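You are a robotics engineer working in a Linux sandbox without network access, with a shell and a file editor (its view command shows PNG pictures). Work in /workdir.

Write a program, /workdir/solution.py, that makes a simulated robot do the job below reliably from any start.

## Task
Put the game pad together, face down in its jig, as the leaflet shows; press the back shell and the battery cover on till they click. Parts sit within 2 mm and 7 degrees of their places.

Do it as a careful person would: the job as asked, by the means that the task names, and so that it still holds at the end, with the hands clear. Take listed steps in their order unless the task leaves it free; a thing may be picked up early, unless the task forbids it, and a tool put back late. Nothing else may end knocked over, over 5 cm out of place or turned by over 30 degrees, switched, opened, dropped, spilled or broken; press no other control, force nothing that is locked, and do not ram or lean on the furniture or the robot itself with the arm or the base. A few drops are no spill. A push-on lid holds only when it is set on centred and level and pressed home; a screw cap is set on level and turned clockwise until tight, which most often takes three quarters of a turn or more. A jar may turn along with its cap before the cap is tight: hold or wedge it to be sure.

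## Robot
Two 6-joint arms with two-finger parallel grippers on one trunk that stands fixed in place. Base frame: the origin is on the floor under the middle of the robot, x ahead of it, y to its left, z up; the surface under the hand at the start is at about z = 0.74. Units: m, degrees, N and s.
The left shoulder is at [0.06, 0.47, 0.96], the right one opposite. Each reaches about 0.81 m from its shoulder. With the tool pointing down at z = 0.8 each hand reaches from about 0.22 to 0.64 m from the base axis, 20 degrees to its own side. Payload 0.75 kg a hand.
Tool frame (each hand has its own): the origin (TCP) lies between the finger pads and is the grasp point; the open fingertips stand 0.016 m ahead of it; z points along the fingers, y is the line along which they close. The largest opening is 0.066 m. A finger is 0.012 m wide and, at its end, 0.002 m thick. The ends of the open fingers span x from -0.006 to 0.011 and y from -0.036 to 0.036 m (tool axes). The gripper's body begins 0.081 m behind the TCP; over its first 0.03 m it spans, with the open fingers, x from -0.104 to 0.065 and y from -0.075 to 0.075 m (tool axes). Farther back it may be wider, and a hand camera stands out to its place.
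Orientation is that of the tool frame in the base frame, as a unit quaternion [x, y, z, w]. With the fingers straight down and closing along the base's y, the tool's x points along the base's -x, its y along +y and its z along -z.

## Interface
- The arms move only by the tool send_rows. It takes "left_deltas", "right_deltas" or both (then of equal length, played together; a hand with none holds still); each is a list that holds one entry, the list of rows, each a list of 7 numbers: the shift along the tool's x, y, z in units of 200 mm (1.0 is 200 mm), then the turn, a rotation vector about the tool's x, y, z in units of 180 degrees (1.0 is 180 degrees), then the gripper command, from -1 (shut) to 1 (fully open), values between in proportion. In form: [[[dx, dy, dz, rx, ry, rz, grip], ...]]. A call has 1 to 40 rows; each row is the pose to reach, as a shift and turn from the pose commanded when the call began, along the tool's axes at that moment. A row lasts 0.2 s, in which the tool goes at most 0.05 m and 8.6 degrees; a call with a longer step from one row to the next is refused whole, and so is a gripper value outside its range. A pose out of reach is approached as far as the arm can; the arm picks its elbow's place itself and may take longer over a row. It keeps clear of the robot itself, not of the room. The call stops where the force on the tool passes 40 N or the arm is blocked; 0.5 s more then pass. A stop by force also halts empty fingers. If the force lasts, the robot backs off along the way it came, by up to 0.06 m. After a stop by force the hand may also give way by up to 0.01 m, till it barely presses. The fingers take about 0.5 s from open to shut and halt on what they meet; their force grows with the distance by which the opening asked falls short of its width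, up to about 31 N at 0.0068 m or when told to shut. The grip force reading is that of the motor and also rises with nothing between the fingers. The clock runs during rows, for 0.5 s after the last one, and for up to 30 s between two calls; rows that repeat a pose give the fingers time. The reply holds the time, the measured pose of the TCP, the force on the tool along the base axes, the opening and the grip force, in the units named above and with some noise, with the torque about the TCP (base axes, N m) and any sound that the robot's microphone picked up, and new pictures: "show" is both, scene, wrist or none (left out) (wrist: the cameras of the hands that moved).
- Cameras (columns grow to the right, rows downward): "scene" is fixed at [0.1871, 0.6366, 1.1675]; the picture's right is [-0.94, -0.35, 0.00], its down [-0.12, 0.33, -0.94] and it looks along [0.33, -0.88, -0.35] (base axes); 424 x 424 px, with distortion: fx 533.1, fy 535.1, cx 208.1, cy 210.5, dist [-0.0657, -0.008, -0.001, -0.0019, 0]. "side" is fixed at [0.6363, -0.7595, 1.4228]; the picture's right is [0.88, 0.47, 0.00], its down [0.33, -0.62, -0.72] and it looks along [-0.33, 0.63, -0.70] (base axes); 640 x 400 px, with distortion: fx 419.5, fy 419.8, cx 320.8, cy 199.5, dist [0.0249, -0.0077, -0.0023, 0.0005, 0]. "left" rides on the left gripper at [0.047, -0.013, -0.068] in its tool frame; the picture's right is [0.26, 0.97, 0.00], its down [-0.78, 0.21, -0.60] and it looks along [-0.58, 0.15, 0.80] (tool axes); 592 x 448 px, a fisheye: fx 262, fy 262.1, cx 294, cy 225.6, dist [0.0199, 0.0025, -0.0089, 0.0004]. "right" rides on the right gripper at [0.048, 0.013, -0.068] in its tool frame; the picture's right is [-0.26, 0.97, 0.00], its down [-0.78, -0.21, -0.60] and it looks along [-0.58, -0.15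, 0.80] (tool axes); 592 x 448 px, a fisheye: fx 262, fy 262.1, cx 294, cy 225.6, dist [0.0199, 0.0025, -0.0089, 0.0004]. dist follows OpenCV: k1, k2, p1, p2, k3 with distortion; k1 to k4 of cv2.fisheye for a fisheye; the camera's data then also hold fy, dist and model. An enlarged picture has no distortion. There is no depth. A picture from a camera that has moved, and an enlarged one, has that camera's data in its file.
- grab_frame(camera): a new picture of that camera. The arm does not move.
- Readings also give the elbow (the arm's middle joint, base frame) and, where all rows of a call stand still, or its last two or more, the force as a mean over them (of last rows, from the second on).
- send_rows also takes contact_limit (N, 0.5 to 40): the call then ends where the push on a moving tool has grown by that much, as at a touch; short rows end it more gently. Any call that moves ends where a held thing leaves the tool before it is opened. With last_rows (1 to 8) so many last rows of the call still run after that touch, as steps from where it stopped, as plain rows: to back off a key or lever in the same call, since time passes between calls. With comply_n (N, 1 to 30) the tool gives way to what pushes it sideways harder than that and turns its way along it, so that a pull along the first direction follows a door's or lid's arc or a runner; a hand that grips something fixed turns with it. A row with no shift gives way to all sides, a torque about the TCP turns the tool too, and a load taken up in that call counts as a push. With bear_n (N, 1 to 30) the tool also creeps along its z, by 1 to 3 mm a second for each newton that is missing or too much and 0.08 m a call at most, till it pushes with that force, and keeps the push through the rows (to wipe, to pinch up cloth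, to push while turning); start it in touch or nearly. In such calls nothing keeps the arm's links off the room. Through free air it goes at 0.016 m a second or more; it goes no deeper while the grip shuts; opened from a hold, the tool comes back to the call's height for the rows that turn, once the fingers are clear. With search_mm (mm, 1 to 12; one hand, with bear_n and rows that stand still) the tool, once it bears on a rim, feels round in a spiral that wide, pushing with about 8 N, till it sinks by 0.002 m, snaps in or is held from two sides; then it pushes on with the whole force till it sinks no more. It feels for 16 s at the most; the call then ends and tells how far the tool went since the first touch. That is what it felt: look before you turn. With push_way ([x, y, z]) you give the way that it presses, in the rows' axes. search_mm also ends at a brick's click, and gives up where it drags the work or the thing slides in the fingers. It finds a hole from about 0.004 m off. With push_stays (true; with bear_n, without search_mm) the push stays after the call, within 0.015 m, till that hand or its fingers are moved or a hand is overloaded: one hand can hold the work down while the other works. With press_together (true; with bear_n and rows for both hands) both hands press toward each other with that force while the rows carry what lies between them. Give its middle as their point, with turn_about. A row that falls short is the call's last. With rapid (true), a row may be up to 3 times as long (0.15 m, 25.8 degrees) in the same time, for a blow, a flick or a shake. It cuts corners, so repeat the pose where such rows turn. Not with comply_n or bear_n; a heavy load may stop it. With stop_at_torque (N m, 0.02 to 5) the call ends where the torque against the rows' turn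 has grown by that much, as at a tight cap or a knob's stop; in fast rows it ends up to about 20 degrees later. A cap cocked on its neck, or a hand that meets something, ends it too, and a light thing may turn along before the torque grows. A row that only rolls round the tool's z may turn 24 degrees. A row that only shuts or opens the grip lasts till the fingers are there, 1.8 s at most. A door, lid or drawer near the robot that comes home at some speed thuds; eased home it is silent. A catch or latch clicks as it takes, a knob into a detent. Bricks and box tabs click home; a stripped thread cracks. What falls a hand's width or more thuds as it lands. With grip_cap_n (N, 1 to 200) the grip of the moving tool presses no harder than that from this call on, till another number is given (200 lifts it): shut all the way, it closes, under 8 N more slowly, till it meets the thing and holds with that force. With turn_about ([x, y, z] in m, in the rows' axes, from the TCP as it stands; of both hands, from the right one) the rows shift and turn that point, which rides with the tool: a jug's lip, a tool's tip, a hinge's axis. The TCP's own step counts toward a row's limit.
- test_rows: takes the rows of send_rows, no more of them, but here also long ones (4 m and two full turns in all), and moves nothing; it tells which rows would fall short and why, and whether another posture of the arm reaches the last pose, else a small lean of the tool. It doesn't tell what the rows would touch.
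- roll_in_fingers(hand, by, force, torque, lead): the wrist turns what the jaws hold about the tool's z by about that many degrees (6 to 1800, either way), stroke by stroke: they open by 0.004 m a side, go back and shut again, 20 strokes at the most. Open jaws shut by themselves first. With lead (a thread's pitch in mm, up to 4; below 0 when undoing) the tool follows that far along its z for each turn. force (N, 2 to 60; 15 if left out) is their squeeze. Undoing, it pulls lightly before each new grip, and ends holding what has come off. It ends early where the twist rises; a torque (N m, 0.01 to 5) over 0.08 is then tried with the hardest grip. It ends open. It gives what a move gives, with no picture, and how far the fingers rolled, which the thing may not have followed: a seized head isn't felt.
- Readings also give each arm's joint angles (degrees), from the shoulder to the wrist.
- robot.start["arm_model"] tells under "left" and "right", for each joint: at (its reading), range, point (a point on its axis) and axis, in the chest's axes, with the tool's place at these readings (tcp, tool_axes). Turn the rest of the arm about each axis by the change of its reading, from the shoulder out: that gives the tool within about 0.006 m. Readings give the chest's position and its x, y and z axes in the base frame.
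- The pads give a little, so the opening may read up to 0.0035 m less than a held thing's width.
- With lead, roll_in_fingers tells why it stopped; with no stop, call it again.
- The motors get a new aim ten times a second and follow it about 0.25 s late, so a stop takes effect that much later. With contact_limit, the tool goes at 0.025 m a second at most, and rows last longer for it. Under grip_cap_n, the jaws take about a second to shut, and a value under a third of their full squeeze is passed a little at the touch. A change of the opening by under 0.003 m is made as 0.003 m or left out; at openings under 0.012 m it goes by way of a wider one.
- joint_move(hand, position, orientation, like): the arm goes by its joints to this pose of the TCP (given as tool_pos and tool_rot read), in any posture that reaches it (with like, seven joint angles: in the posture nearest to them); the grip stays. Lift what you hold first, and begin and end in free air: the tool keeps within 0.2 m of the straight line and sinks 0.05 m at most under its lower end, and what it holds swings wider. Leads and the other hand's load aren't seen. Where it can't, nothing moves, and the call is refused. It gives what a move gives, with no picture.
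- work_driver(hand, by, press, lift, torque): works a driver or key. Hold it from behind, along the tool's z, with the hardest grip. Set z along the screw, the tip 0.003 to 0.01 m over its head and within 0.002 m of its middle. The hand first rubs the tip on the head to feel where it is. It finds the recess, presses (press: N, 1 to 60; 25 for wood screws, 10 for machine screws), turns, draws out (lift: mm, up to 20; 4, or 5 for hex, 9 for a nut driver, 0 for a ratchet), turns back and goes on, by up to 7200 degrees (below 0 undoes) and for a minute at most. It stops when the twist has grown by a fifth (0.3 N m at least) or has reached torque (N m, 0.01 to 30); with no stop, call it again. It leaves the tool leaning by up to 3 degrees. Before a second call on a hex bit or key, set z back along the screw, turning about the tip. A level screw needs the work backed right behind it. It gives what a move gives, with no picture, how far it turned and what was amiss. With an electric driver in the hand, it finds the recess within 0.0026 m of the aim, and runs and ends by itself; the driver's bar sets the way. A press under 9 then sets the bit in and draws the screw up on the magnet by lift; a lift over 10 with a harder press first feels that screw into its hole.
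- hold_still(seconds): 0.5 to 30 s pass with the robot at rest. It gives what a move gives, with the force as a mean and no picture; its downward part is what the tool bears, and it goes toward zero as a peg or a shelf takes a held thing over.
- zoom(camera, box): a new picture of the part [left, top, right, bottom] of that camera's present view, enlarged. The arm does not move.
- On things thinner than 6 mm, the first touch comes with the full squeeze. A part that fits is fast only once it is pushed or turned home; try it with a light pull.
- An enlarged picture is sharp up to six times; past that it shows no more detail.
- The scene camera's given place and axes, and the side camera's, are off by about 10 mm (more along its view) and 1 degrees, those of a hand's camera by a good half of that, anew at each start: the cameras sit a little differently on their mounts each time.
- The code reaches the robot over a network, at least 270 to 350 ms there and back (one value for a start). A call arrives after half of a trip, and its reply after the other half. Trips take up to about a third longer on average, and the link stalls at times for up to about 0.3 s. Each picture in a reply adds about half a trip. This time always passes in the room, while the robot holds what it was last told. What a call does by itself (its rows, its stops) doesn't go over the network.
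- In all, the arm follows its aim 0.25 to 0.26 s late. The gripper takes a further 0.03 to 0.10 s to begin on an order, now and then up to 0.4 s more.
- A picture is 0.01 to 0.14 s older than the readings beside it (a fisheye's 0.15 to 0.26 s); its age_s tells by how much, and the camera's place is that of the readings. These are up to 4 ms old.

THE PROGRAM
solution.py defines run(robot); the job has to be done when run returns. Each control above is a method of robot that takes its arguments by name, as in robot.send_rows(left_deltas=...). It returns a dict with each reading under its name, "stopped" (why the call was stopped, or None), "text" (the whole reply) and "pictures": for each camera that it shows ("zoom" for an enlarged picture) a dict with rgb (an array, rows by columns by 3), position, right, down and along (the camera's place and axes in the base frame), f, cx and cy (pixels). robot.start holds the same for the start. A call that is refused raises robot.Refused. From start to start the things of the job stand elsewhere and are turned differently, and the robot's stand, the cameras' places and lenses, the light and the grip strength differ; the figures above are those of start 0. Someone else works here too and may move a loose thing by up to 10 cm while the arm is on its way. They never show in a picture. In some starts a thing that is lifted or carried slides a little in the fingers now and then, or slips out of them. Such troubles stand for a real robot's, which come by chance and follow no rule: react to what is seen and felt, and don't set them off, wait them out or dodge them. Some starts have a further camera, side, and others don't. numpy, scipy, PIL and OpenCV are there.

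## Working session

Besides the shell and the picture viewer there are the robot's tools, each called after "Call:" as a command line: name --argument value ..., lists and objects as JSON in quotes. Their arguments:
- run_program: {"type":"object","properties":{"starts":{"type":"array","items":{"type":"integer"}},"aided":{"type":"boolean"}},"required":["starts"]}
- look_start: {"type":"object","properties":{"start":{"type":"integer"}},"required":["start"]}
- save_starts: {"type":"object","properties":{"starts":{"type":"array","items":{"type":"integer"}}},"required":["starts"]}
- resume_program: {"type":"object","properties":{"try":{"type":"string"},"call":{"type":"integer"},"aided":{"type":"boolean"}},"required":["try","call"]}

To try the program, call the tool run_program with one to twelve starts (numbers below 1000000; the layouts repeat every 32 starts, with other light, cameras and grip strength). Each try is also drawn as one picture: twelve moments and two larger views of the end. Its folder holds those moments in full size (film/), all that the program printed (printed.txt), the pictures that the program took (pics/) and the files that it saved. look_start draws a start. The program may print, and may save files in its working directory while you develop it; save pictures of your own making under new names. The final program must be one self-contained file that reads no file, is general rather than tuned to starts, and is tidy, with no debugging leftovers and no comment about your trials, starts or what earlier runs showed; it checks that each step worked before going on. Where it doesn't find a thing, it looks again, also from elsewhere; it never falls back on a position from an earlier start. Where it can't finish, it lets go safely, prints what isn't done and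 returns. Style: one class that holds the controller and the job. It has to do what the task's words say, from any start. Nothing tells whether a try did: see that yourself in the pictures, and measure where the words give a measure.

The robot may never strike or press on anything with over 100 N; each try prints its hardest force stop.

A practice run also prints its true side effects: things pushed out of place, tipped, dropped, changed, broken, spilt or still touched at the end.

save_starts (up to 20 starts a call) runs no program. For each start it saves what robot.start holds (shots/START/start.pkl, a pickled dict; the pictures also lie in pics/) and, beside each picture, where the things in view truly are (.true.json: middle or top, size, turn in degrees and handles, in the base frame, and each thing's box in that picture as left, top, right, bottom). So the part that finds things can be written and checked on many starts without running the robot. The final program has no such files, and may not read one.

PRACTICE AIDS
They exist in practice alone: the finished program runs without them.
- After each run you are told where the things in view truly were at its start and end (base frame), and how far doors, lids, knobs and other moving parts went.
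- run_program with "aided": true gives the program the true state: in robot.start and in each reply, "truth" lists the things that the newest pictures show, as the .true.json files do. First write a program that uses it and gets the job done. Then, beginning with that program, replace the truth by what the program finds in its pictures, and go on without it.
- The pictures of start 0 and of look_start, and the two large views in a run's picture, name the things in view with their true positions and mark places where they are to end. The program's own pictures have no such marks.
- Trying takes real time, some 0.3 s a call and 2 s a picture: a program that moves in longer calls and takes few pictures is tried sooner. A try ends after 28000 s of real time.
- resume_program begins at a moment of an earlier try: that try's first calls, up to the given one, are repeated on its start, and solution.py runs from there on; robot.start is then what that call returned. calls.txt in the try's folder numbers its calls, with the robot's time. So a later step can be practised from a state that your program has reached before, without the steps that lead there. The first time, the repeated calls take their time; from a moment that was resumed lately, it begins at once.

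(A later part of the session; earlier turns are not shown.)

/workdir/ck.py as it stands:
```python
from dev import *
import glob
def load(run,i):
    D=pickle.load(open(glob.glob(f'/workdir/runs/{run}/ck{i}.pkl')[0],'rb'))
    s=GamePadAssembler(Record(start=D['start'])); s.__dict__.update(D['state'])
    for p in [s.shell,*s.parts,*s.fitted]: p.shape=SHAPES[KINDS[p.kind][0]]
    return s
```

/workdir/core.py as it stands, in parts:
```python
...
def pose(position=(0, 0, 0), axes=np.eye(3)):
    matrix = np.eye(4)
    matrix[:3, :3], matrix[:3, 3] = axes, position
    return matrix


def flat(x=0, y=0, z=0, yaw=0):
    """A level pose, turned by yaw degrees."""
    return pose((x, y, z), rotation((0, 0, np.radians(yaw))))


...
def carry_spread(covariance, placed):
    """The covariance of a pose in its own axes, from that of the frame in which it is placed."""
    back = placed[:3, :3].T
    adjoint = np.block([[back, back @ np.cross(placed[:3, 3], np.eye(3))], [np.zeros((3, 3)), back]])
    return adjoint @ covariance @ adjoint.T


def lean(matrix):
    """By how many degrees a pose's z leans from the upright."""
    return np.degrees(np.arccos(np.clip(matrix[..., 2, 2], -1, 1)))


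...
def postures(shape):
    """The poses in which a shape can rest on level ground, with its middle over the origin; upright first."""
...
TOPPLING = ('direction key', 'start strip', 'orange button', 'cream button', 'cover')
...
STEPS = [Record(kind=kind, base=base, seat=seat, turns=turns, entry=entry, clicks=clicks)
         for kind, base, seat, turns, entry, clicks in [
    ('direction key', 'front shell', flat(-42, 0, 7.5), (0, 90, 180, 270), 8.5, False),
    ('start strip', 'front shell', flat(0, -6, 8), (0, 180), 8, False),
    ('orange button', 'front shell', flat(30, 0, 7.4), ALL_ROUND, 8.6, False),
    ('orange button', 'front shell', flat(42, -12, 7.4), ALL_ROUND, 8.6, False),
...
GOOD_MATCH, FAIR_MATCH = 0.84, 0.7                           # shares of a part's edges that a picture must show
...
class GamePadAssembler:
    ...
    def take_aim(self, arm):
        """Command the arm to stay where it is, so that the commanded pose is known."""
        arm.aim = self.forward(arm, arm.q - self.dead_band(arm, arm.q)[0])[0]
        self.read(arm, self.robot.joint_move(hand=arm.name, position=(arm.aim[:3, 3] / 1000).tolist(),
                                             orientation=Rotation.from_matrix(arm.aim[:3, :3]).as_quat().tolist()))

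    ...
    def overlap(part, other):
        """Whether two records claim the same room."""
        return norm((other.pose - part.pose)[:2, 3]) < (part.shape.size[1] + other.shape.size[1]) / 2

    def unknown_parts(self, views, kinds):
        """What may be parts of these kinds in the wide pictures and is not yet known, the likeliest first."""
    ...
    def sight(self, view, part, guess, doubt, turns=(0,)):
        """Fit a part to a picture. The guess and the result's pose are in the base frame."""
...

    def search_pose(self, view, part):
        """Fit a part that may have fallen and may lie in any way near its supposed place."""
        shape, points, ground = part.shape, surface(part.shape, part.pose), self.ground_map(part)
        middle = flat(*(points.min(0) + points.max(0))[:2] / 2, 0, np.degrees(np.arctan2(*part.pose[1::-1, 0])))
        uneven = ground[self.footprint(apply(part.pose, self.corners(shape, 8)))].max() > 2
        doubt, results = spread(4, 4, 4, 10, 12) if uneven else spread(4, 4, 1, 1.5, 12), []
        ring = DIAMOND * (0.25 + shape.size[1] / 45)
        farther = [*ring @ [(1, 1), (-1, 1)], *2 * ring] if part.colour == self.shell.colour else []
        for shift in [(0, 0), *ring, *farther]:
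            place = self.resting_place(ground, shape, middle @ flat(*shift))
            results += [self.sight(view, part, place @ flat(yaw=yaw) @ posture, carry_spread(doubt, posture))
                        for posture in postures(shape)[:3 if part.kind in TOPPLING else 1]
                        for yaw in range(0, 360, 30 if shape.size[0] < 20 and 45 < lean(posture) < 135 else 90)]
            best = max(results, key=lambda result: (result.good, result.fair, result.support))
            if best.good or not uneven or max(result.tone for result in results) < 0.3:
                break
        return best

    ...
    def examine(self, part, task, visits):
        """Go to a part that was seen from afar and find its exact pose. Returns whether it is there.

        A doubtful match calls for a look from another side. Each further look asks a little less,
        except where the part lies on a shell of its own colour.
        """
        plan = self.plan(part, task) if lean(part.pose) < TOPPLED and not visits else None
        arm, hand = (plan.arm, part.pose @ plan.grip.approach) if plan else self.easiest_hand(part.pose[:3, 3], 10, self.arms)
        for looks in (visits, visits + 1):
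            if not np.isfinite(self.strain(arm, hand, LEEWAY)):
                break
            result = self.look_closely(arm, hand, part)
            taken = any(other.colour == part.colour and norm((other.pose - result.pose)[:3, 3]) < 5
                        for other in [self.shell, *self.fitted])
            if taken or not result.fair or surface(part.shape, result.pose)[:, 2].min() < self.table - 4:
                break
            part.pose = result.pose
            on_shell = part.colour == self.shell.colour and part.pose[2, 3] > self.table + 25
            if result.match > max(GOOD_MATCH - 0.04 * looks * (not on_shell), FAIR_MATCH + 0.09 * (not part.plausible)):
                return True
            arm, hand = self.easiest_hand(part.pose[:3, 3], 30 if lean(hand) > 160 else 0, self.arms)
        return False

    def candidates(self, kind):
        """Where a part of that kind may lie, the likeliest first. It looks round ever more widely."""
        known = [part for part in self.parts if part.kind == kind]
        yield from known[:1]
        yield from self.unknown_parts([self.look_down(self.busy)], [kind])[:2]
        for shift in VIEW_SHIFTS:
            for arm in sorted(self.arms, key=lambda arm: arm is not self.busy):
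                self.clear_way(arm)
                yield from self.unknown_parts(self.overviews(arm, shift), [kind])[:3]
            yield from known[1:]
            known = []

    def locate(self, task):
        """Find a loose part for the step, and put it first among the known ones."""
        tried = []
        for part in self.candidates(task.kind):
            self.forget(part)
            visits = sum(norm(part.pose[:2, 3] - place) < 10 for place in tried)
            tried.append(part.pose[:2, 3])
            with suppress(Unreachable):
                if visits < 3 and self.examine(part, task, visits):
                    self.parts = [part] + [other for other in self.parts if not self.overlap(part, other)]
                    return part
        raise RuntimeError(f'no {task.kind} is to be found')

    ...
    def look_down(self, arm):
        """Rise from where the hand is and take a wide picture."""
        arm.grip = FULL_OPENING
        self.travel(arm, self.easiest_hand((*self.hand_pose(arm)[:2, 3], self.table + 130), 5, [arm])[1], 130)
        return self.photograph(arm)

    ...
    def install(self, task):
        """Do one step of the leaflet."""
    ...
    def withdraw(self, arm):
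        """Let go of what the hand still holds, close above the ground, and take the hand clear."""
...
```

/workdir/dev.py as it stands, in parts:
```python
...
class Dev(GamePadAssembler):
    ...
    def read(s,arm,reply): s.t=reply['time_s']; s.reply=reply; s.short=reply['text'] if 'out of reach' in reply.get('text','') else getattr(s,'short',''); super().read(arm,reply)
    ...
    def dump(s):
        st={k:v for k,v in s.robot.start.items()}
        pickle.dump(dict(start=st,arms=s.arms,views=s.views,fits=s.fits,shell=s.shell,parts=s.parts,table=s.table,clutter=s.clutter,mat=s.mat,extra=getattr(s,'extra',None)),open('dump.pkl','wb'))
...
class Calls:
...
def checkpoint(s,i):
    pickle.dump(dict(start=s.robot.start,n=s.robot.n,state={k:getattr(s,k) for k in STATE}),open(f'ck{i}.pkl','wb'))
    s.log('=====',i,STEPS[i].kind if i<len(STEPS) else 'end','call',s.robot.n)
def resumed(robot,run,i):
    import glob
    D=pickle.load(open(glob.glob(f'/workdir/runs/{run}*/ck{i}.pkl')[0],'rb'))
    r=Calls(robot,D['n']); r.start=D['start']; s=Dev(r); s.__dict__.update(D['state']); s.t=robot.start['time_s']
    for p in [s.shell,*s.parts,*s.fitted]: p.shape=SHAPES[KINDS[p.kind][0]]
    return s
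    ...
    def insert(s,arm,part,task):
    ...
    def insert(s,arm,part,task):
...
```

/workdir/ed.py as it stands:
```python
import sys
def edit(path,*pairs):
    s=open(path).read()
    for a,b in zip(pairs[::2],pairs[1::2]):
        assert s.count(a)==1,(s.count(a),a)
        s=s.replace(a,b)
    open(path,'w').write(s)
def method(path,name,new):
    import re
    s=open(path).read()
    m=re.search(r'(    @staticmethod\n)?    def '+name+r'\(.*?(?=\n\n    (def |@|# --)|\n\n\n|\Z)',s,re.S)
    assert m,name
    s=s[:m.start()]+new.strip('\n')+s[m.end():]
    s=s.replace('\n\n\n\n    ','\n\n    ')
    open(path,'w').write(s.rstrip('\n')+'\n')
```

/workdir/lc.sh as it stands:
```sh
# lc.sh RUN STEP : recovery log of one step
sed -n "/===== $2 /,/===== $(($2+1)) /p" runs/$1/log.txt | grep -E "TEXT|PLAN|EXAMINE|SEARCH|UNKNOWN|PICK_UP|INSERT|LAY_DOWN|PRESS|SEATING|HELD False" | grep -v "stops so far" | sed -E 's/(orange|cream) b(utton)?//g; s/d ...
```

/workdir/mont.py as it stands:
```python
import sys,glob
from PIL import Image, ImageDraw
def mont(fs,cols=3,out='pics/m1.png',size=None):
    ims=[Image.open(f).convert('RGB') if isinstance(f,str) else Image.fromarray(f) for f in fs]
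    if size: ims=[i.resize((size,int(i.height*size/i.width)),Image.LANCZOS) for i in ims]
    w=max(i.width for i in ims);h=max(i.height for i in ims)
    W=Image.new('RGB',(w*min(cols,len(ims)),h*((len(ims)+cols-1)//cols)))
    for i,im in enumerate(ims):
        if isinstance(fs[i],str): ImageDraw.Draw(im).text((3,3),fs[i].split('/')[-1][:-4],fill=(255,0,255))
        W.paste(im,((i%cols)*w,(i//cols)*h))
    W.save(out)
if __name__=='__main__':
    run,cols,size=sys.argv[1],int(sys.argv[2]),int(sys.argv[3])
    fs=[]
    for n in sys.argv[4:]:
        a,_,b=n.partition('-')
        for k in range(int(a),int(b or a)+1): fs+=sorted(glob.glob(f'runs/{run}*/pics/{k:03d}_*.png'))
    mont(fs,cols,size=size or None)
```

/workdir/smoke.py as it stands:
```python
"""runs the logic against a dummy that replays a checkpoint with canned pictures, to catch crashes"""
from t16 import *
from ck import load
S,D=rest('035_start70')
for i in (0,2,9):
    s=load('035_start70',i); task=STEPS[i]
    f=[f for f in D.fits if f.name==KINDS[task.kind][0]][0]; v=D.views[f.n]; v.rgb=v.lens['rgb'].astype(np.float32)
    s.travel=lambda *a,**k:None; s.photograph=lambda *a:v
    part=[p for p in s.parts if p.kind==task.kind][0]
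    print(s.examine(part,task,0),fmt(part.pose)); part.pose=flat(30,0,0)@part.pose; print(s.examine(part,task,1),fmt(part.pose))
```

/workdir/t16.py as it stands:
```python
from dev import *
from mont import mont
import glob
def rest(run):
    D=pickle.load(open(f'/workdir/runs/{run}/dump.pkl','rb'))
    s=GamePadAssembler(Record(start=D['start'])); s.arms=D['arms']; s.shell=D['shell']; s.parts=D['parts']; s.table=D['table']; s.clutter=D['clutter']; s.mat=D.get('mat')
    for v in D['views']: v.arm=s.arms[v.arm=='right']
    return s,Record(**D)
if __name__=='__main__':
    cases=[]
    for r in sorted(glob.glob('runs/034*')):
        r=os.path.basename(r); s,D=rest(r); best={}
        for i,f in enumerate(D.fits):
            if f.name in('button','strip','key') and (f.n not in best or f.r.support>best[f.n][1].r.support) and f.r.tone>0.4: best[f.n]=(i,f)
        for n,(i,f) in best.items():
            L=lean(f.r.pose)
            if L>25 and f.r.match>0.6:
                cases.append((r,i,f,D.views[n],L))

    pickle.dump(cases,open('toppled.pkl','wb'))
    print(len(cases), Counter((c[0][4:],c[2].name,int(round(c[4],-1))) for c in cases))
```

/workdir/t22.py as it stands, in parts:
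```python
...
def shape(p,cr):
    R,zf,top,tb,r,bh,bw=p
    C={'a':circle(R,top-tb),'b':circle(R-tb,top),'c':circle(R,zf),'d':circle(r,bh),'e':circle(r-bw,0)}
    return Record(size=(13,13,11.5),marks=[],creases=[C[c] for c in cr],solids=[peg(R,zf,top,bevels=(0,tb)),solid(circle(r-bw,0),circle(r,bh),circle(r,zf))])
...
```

Call:
resume_program --try "045_start209" --call 374

```text
start 209: the program ran to its end; ended at 1094 s after 69 calls; force stops 0; side effects: none; picture: runs/047_start209/film.png
truly, at the start (base frame, m): orange pad button middle [0.394, -0.102, 0.746], turned 15.0 degrees; cream pad button middle [0.32, -0.33, 0.746], turned 176.0 degrees; cream pad button middle [0.305, 0.008, 0.746], turned 162.0 degrees; orange pad button middle [0.445, -0.2, 0.746], turned -72.0 degrees; direction key middle [0.452, 0.312, 0.746], turned 111.0 degrees; start key strip middle [0.383, 0.179, 0.745], turned 40.0 degrees; contact rubber middle [0.51, 0.166, 0.756], turned -98.0 degrees; contact rubber middle [0.5, 0.09, 0.756], turned -98.0 degrees; pad circuit board middle [0.566, 0.12, 0.758], turned -98.0 degrees; battery pack middle [0.442, -0.329, 0.744], turned -38.0 degrees; back shell middle [0.54, -0.26, 0.749], turned -85.0 degrees; battery cover middle [0.336, -0.196, 0.746], turned 178.0 degrees; swab tube middle [0.455, -0.431, 0.783], turned -85.0 degrees; alcohol bottle middle [0.375, -0.432, 0.783], turned -80.0 degrees; polish bottle middle [0.3, -0.432, 0.776], turned -95.0 degrees; contact spray can middle [0.535, -0.43, 0.792], turned -105.0 degrees
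truly, at the end (base frame, m): battery pack middle [0.475, -0.05, 0.778], turned 90.0 degrees; back shell middle [0.475, -0.05, 0.768], turned -90.0 degrees; battery cover middle [0.475, -0.05, 0.779], turned -90.0 degrees; polish bottle middle [0.3, -0.432, 0.776], turned -95.0 degrees; alcohol bottle middle [0.375, -0.432, 0.783], turned -80.0 degrees; yellow lead middle [0.372, 0.431, 0.743]; swab tube middle [0.455, -0.431, 0.783], turned -85.0 degrees; yellow plug middle [0.484, 0.397, 0.746], turned -90.0 degrees; contact spray can middle [0.535, -0.43, 0.792], turned -105.0 degrees; yellow plug middle [0.49, 0.463, 0.746], turned -90.0 degrees; test monitor middle [0.615, 0.515, 0.847], turned -90.0 degrees; front shell middle [0.475, -0.05, 0.759], turned -90.0 degrees; ribbed rest middle [0.536, 0.124, 0.747], turned -98.0 degrees; cleaning kit middle [0.425, -0.602, 0.753], turned -90.0 degrees
[  58.   52.   71. -134.  -36.  109.] [315.17  99.04 756.61]
[  58.   52.   71. -134.  -36.  109.] [315.27  99.18 756.91]
[ 58.  44.  67.  36.  46. -58.] [315.83  98.24 846.01] 24.299999999999997 time_s: 935.2
left_tool_pos: [0.3114, 0.3413, 0.9476]
left_tool_rot: [0.004, 1.0, 0.025, -0.001]
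left_ft_force: [0.1, 0.5, -0.2]
left_ft_torque: [-0.01, -0.01, -0.01]
left_opening: 0.0502
left_grip_force: 0.1
left_joint angles: [28.9, -9.1, 0.0, 122.3, -2.7, 68.2, 29.3]
left_elbow: [0.0702, 0.4641, 
done
```

```bash
cd /workdir && sh lc.sh 045_start195 11 2500; python -c "
from mont import *
mont(['runs/045_start195/f/%d.jpg'%i for i in (588,589,602,919,920)]+['runs/045_start195/film/'+sorted(__import__('os').listdir('runs/045_start195/film'))[-1]],3,size=500)"; ls runs/045_start195/film
```

```text
 PLAN [411 58 739 y-53 t0] right c3.5 w50 l5 tilt30; EX T [411 59 739 y-53 t0]; PLAN [411 59 739 y-53 t0] right c3.6 w50 l5 tilt30; PICK_UP T; TEXT dropped [-19 -11 57 y3 t0]; PLAN [513 -77 772 y-86 t0] right c14 w50 l5 tilt25 spare [370 60 739 y-30 t0]; SP T [486 -79 787 y-89 t59] 0.96 415; EX T [486 -79 787 y-89 t59]; PLAN [486 -79 787 y-89 t59] right c42 w51 lNone tilt99 spare [414 -207 757 y29 t79]; HELD F 0.3 [-18 -38 64 y0 t58]; PICK_UP F; SP T [494 -77 786 y90 t109] 0.85 206; EX T [494 -77 786 y90 t109]; PLAN [494 -77 786 y90 t109] right c42 w51 lNone tilt70 spare [406 -193 757 y-150 t79]; PICK_UP F; SP T [502 -89 793 y90 t122] 0.85 321; EX T [502 -89 793 y90 t122]; PLAN [502 -89 793 y90 t122] right c43 w51 lNone tilt92 spare [406 -193 757 y-150 t82]; PICK_UP F; SP F [484 -78 789 y-89 t72] 0.78 277; SP T [488 -93 789 y-88 t62] 0.88 370; EX T [488 -93 789 y-88 t62]; PLAN [488 -93 789 y-88 t62] right c16 w52 lNone tilt62 spare [427 -118 744 y-117 t12]; HELD F 0.3 [-3 -36 60 y0 t61]; PICK_UP F; SP T [482 -106 780 y-90 t62] 0.88 351; EX T [482 -106 780 y-90 t62]; PLAN [482 -106 780 y-90 t62] right c12 w50 lNone tilt62 spare [427 -118 743 y-120 t12]; PICK_UP F; SP T [483 -98 785 y-89 t66] 0.88 373; EX T [483 -98 785 y-89 t66]; PLAN [483 -98 785 y-89 t66] right c43 w51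 lNone tilt97 spare [414 -207 757 y29 t76]; PICK_UP F; SP T [487 -97 789 y-90 t62] 0.92 409; EX T [487 -97 789 y-90 t62]; PLAN [487 -97 789 y-90 t62] right c15 w51 lNone tilt62 spare [427 -118 743 y-120 t12]; HELD F 0.0 [0 -38 63 y-0 t62]; PICK_UP F; SP T [486 -110 789 y-89 t57] 0.92 383; EX T [486 -110 789 y-89 t57]; PLAN [486 -110 789 y-89 t57] right c10 w51 lNone tilt58 spare [427 -118 742 y-119 t7]; HELD F 0.0 [14 -36 61 y0 t57]; PICK_UP F; SP T [484 -122 781 y-89 t65] 0.88 316; EX T [484 -122 781 y-89 t65]; PLAN [484 -122 781 y-89 t65] right c14 w51 lNone tilt56 spare [428 -118 741 y-118 t5]; PICK_UP F; SP T [491 -134 785 y-90 t63] 0.84 246; EX T [486 -121 779 y-89 t66]; PLAN [486 -121 779 y-89 t66] right c43 w51 lNone tilt97 spare [414 -207 757 y29 t76]; HELD F 0.3 [23 -40 53 y1 t67]; PICK_UP F; SP T [484 -120 778 y-89 t63] 0.85 332; EX T [484 -120 778 y-89 t63]; PLAN [484 -120 778 y-89 t63] right c11 w51 lNone tilt63 spare [427 -118 744 y-118 t13]; PICK_UP F;

00_0s.png
01_44s.png
02_108s.png
03_178s.png
04_258s.png
05_370s.png
06_595s.png
07_838s.png
08_1046s.png
09_1232s.png
10_1542s.png
11_1739s.png
```

View /workdir/pics/m1.png

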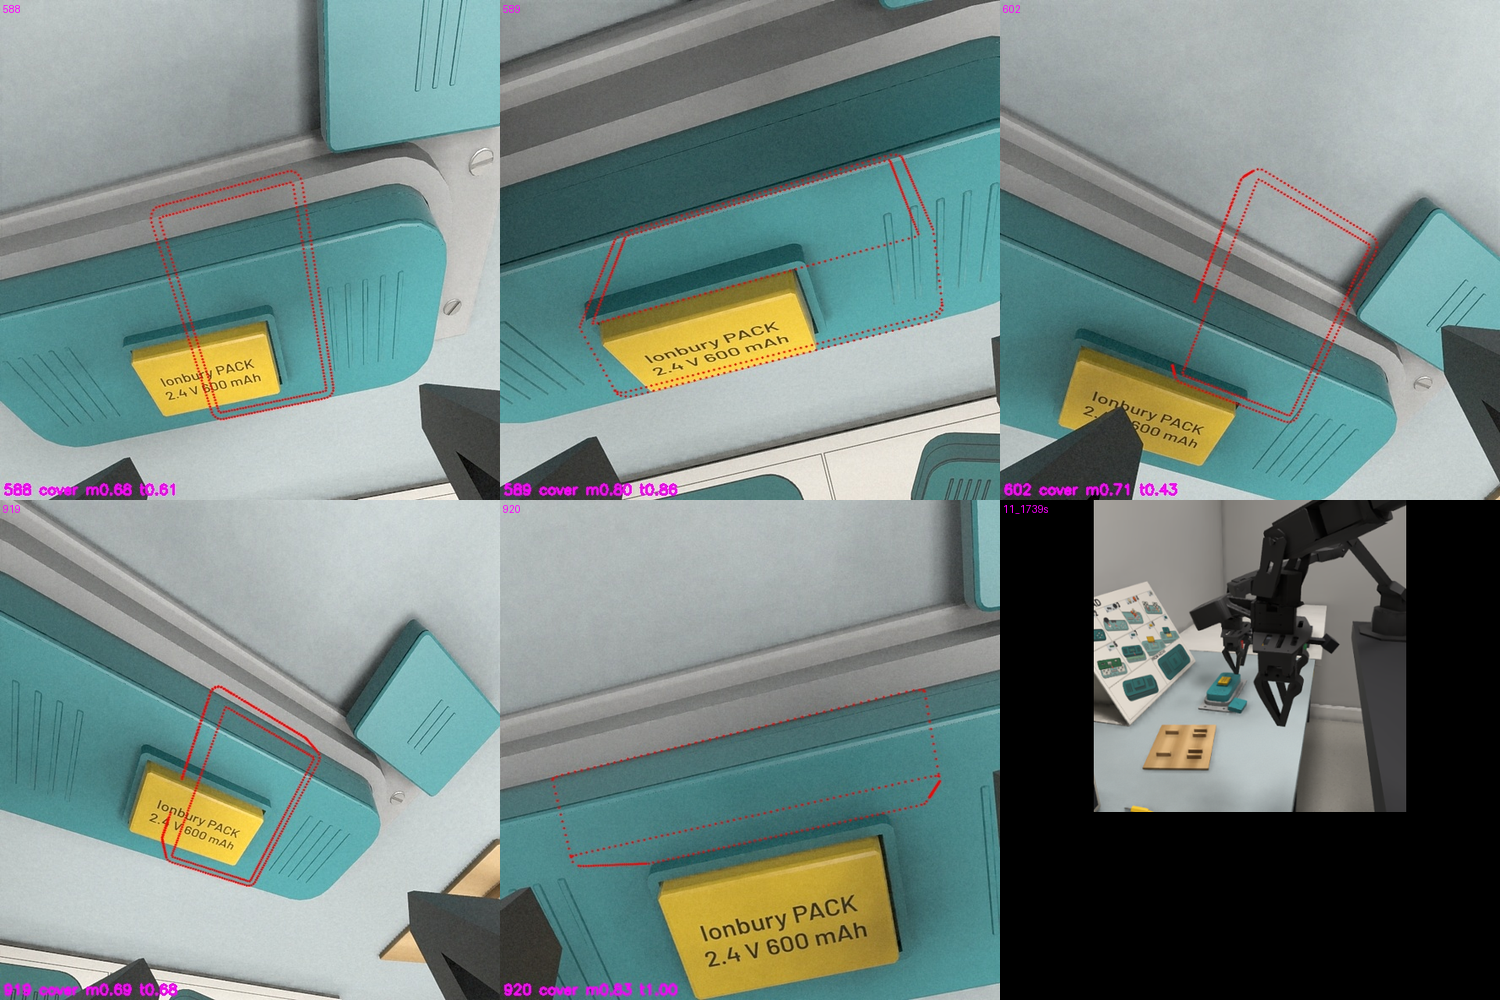

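```bash
cd /workdir && python - <<'EOF'
from ed import *
edit('core.py',
'''    def search_pose(self, view, part):
''',
'''    def on_shell(self, part, placed):
        """Whether a part at that pose would lie on a shell of its own colour, where it is hard to make out."""
        return part.colour == self.shell.colour and placed[2, 3] > self.table + 25

    def search_pose(self, view, part):
''',
'''            results += [self.sight(view, part, place @ flat(yaw=yaw) @ posture, carry_spread(doubt, posture))
                        for posture in postures(shape)[:3 if part.kind in TOPPLING else 1]
                        for yaw in range(0, 360, 30 if shape.size[0] < 20 and 45 < lean(posture) < 135 else 90)]
''',
'''            for posture in postures(shape)[:3 if part.kind in TOPPLING else 1]:
                on_side = 45 < lean(posture) < 135
                if not (on_side and self.on_shell(part, place)):
                    results += [self.sight(view, part, place @ flat(yaw=yaw) @ posture, carry_spread(doubt, posture))
                                for yaw in range(0, 360, 30 if on_side and shape.size[0] < 20 else 90)]
''',
'''            on_shell = part.colour == self.shell.colour and part.pose[2, 3] > self.table + 25
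            if result.match > max(GOOD_MATCH - 0.04 * looks * (not on_shell), FAIR_MATCH + 0.09 * (not part.plausible)):
''',
'''            allowance = 0 if self.on_shell(part, part.pose) else 0.04 * looks
            if result.match > max(GOOD_MATCH - allowance, FAIR_MATCH + 0.09 * (not part.plausible)):
''',
'''        yield from known[:1]
        yield from self.unknown_parts([self.look_down(self.busy)], [kind])[:2]
''',
'''        doubtful = [part for part in known[:1] if self.on_shell(part, part.pose)]
        yield from known[len(doubtful):1]
        yield from self.unknown_parts([self.look_down(self.busy)], [kind])[:2] + doubtful
''')
EOF
grep -n -A6 "dropped cover" runs/045_start195/log.txt | cut -c1-170; grep "===== 11" runs/045_start195/log.txt; T=$(grep "dropped cover" runs/045_start195/log.txt | awk '{print $1}'); awk -v t=$T '$2>t-4 && $2<t+8' runs/045_start195/calls.txt | cut -c1-80
```

```text
1165:1397.1 TEXT dropped cover [-19.1 -11.7 57.8 y3.8 t0.3]
1166-1398.8 PLAN cover [513.9 -77.6 772.6 y-86.1 t0.3] right c14.5 w50 l5 tilt25 off [-0. -6.] spare [370.0 60.0 739.9 y-30.0 t0.0]
1167-1402.3   mv r [508. -78. 827.] err [-0.29 -0.27 -3.05] [ 0.23  0.22 -0.08] F [2.8, 3.8, -1.0] rch 528
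1168-1402.3 fit528 v168 cover m0.89 t0.63 d [ 0.78 11.02 -0.54] [-0.16  0.09 -3.26]
1169-1402.3 fit529 v168 cover m0.80 t0.77 d [ 0.45 -0.02  0.1 ] [ 1.65  0.48 -3.45]
1170-1402.3 fit530 v168 cover m0.80 t0.86 d [-5.45  0.32 -2.2 ] [ 1.43 -0.87 -2.82]
1171-1402.3 fit531 v168 cover m0.79 t0.79 d [ 1.33 -0.62 -0.4 ] [-1.98  0.08 -3.92]
1368.2 ===== 11 cover call 546
558 1397.1 s send_rows
559 1398.8 s send_rows
560 1402.3 s send_rows
561 1402.6 s zoom
```

```bash
cd /workdir && cat > solution.py <<'EOF'
import sys
sys.path.insert(0,'/workdir')
from dev import *
def run(robot):
    s=resumed(robot,'045_start195',11); s.busy=s.arms[1]
    for a in s.arms:
        a.limits[4,0]=np.radians(6); s.read(a,robot.start); s.take_aim(a)
    s.arms[1].grip=0
    part=[p for p in s.parts if p.kind=='cover'][0]; part.pose=flat(513.9,-77.6,772.6,-86.1)
    try:
        checkpoint(s,11); s.install(STEPS[11])
        for a in s.arms: s.withdraw(a)
        print('done')
    finally: s.dump()
EOF
```

```text
(no output)
```

Call:
resume_program --try "045_start195" --call 558

```text
start 195: the program crashed; ended at 1554 s after 50 calls; force stops 0; side effects: none; picture: runs/048_start195/film.png
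truly, at the start (base frame, m): orange pad button middle [0.588, 0.037, 0.746], turned 149.0 degrees; cream pad button middle [0.671, -0.364, 0.746], turned -62.0 degrees; cream pad button middle [0.351, -0.114, 0.746], turned -8.0 degrees; orange pad button middle [0.422, -0.236, 0.746], turned -84.0 degrees; direction key middle [0.403, 0.134, 0.746], turned 104.0 degrees; start key strip middle [0.602, -0.137, 0.745], turned -158.0 degrees; contact rubber middle [0.501, 0.185, 0.756], turned -78.0 degrees; contact rubber middle [0.518, 0.111, 0.756], turned -78.0 degrees; pad circuit board middle [0.569, 0.161, 0.758], turned -78.0 degrees; battery pack middle [0.403, -0.3, 0.744], turned 35.0 degrees; back shell middle [0.537, -0.281, 0.749], turned 4.0 degrees; battery cover middle [0.412, 0.056, 0.746], turned 126.0 degrees; ribbed rest middle [0.54, 0.155, 0.747], turned -78.0 degrees; front shell middle [0.525, -0.1, 0.759], turned -90.0 degrees; yellow lead middle [0.422, 0.381, 0.743]; yellow plug middle [0.534, 0.347, 0.746], turned -90.0 degrees
truly, at the end (base frame, m): orange pad button middle [0.513, -0.142, 0.753], turned -178.0 degrees; cream pad button middle [0.525, -0.154, 0.753], turned -15.0 degrees; cream pad button middle [0.537, -0.142, 0.753], turned 14.0 degrees; orange pad button middle [0.525, -0.13, 0.753], turned -125.0 degrees; direction key middle [0.525, -0.058, 0.753], turned 90.0 degrees; start key strip middle [0.519, -0.1, 0.753], turned -90.0 degrees; contact rubber middle [0.526, -0.142, 0.761], turned -90.0 degrees; contact rubber middle [0.525, -0.057, 0.761], turned 0.0 degrees; pad circuit board middle [0.525, -0.1, 0.766], turned -90.0 degrees; battery pack middle [0.525, -0.1, 0.778], turned 90.0 degrees; back shell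 middle [0.525, -0.1, 0.768], turned 90.0 degrees; battery cover middle [0.471, -0.029, 0.749], turned 86.0 degrees; front shell middle [0.525, -0.1, 0.759], turned -90.0 degrees; ribbed rest middle [0.54, 0.155, 0.747], turned -78.0 degrees; yellow lead middle [0.422, 0.381, 0.743]; yellow plug middle [0.534, 0.347, 0.746], turned -90.0 degrees
Traceback (most recent call last):
  File "solution.py", line 11, in run
    checkpoint(s,11); s.install(STEPS[11])
                      ~~~~~~~~~^^^^^^^^^^^
  File "/workdir/core.py", line 1555, in install
    raise RuntimeError(f'the {task.kind} cannot be brought into its place')
RuntimeError: the cover cannot be brought into its place
```

```bash
cd /workdir && sh lc.sh 048_start195 11 1500; grep -E "^ *[0-9.]+ fit" runs/048_start195/log.txt | head -8 | cut -c1-120
```

```text
 UP [471 -25 740]1.3; PLAN none [470 -24 739 y87 t0]; SP T [471 -26 742 y85 t8] 0.99 290; EX T [471 -26 742 y85 t8]; PLAN none [471 -26 742 y85 t8]; UP [472 -25 740]1.1; PLAN none [472 -25 739 y87 t0]; SP T [471 -26 742 y85 t8] 0.99 294; EX T [471 -26 742 y85 t8]; PLAN none [471 -26 742 y85 t8]; UP [473 -25 740]1.1; PLAN none [472 -25 739 y88 t0]; SP T [471 -26 742 y86 t8] 0.98 286; EX T [471 -26 742 y86 t8]; PLAN none [471 -26 742 y86 t8]; UP [472 -25 740]1.1; PLAN none [472 -25 739 y86 t0]; SP T [471 -26 742 y85 t8] 0.98 286; EX T [471 -26 742 y85 t8]; PLAN none [471 -26 742 y85 t8]; UP [472 -25 740]1.1; PLAN none [472 -25 739 y88 t0]; SP T [472 -26 742 y-94 t8] 0.98 286; EX T [472 -26 742 y-94 t8]; PLAN none [472 -26 742 y-94 t8]; UP [472 -26 740]1.1; PLAN none [472 -25 739 y-90 t0]; SP T [471 -26 743 y-94 t8] 0.99 294; EX T [471 -26 743 y-94 t8]; PLAN none [471 -26 743 y-94 t8]; UP [472 -25 740]1.2; PLAN none [472 -25 739 y87 t0]; SP T [472 -26 742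 y-94 t8] 0.99 292; EX T [472 -26 742 y-94 t8]; PLAN none [472 -26 742 y-94 t8]; UP [472 -25 740]1.1; PLAN none [472 -25 739 y87 t0]; SP T [470 -26 742 y-94 t8] 0.98 286; EX T [470 -26 742 y-94 t8]; PLAN none [470 -26 742 y-94 t8]; UP [472 -25 740]1.1; PLAN none [472 -25 739 y88 t0]; SP T [471 -26 742 y-94 t8] 1 296; EX T [471 -26 742 y-94 t8]; PLAN none [471 -26 742 y-94 t8]; UP [472 -25 740]1.1; PLAN none [472 -25 739 y86 t0]; SP T [471 -26 743 y84 t8] 0.88 229; EX T [471 -26 743 y84 t8]; PLAN none [471 -26 743 y84 t8]; UP [47

1408.6 fit0 v1 cover m0.78 t1.00 d [-1.47 -0.31  0.92] [-0.18 -0.3  -1.  ]
1408.6 fit1 v1 cover m0.99 t1.00 d [-1.71 -1.    0.1 ] [-0.09 -0.35 -1.26]
1408.6 fit2 v1 cover m0.65 t0.42 d [0.02 0.12 0.57] [0.46 0.58 0.3 ]
1408.6 fit3 v1 cover m0.98 t1.00 d [1.71 1.   0.1 ] [ 0.09  0.36 -1.26]
1408.6 fit4 v1 cover m0.66 t0.42 d [ 0.02 -0.04  0.37] [-0.38 -0.85  0.26]
1408.6 fit5 v1 cover m0.74 t0.78 d [-3.51  0.18  0.11] [-1.31 -3.   -9.2 ]
1408.6 fit6 v1 cover m0.70 t0.43 d [-3.59  0.01 -1.52] [ 3.07 -0.32 -2.6 ]
1408.6 fit7 v1 cover m0.59 t0.74 d [ 0.13 -0.35 -0.07] [-0.8   0.21 -1.28]
```

```bash
cd /workdir && python - <<'EOF'
from ed import *
edit('core.py',
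'''                    self.parts = [part] + [other for other in self.parts if not self.overlap(part, other)]
''',
'''                    self.parts = [part] + [other for other in self.parts
                                           if not self.overlap(part, other) and not self.on_shell(other, other.pose)]
''')
EOF
```

```text
(no output)
```

Call:
resume_program --try "045_start195" --call 558

```text
start 195: the program ran to its end; ended at 1530 s after 47 calls; force stops 0; side effects: none; picture: runs/049_start195/film.png
truly, at the start (base frame, m): orange pad button middle [0.588, 0.037, 0.746], turned 149.0 degrees; cream pad button middle [0.671, -0.364, 0.746], turned -62.0 degrees; cream pad button middle [0.351, -0.114, 0.746], turned -8.0 degrees; orange pad button middle [0.422, -0.236, 0.746], turned -84.0 degrees; direction key middle [0.403, 0.134, 0.746], turned 104.0 degrees; start key strip middle [0.602, -0.137, 0.745], turned -158.0 degrees; contact rubber middle [0.501, 0.185, 0.756], turned -78.0 degrees; contact rubber middle [0.518, 0.111, 0.756], turned -78.0 degrees; pad circuit board middle [0.569, 0.161, 0.758], turned -78.0 degrees; battery pack middle [0.403, -0.3, 0.744], turned 35.0 degrees; back shell middle [0.537, -0.281, 0.749], turned 4.0 degrees; battery cover middle [0.412, 0.056, 0.746], turned 126.0 degrees; ribbed rest middle [0.54, 0.155, 0.747], turned -78.0 degrees; front shell middle [0.525, -0.1, 0.759], turned -90.0 degrees; yellow lead middle [0.422, 0.381, 0.743]; yellow plug middle [0.534, 0.347, 0.746], turned -90.0 degrees
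truly, at the end (base frame, m): battery pack middle [0.525, -0.1, 0.778], turned 90.0 degrees; back shell middle [0.525, -0.1, 0.768], turned 90.0 degrees; battery cover middle [0.525, -0.1, 0.779], turned 90.0 degrees; polish bottle middle [0.35, -0.482, 0.776], turned -95.0 degrees; yellow lead middle [0.422, 0.381, 0.743]; alcohol bottle middle [0.425, -0.482, 0.783], turned -80.0 degrees; swab tube middle [0.505, -0.481, 0.783], turned -85.0 degrees; yellow plug middle [0.534, 0.347, 0.746], turned -90.0 degrees; yellow plug middle [0.54, 0.413, 0.746], turned -90.0 degrees; red plug middle [0.534, 0.487, 0.746], turned -90.0 degrees; contact spray can middle [0.585, -0.48, 0.792], turned -105.0 degrees; ribbed rest middle [0.54, 0.155, 0.747], turned -78.0 degrees; front shell middle [0.525, -0.1, 0.759], turned -90.0 degrees; test monitor middle [0.665, 0.465, 0.847], turned -90.0 degrees; cleaning kit middle [0.475, -0.652, 0.753], turned -90.0 degrees
done
```

```bash
cd /workdir && (timeout 280 python smoke.py | tail -8 | cut -c1-200) ; (timeout 280 python t24.py 1 | tail -8 | cut -c1-200); cp core.py old/core_050.py; cp core.py solution.py; python -m pyflakes core.py 2>/dev/null | head; awk 'length>130' core.py | wc -l; ls runs | sed -E 's/.*start//' | sort -n | uniq | tr '\n' ' '
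```

```text
True [343.3 38.1 739.6 y-112.5 t0.1]
False [373.3 38.1 739.6 y-112.5 t0.1]
True [290.4 -107.7 740.1 y-44.4 t0.2]
False [320.4 -107.7 740.1 y-44.4 t0.2]
True [489.6 -282.7 739.5 y-28.3 t0.0]
False [519.6 -282.7 739.5 y-28.3 t0.0]
035_start3 cream button [573.3 -163.7 752.0 y-75.0 t180.0] ['180', 'r90/c56', 'a pose is out of reach'] unreach
035_start33 start strip [622.5 -74.1 751.5 y-102.9 t180.0] ['180'] none
035_start33 orange button [515.9 -176.5 752.7 y48.8 t180.0] ['180'] none
[(('cover', 'ok1'), 3), (('cover', 'ok2'), 9), (('cream', 'ok1'), 4), (('cream', 'ok2'), 7), (('cream', 'unreach'), 1), (('direc', 'ok1'), 6), (('direc', 'ok2'), 6), (('orang', 'none'), 1), (('orang',
{'button': [0, 80, 180], 'key': [0, 75, 180], 'strip': [0, 76, 180], 'cover': [0, 90, 180], 'battery': [0, 90, 180]}
3
3 4 10 11 12 13 14 16 17 18 19 20 21 33 34 37 38 39 40 41 42 43 46 47 48 49 50 51 52 53 64 66 69 70 73 74 76 79 96 97 99 102 103 104 106 107 109 111 128 130 133 134 135 136 137 139 144 162 165 166 167 168 169 171 176 192 193 195 196 202 204 205 206 207 208 209 213 
```

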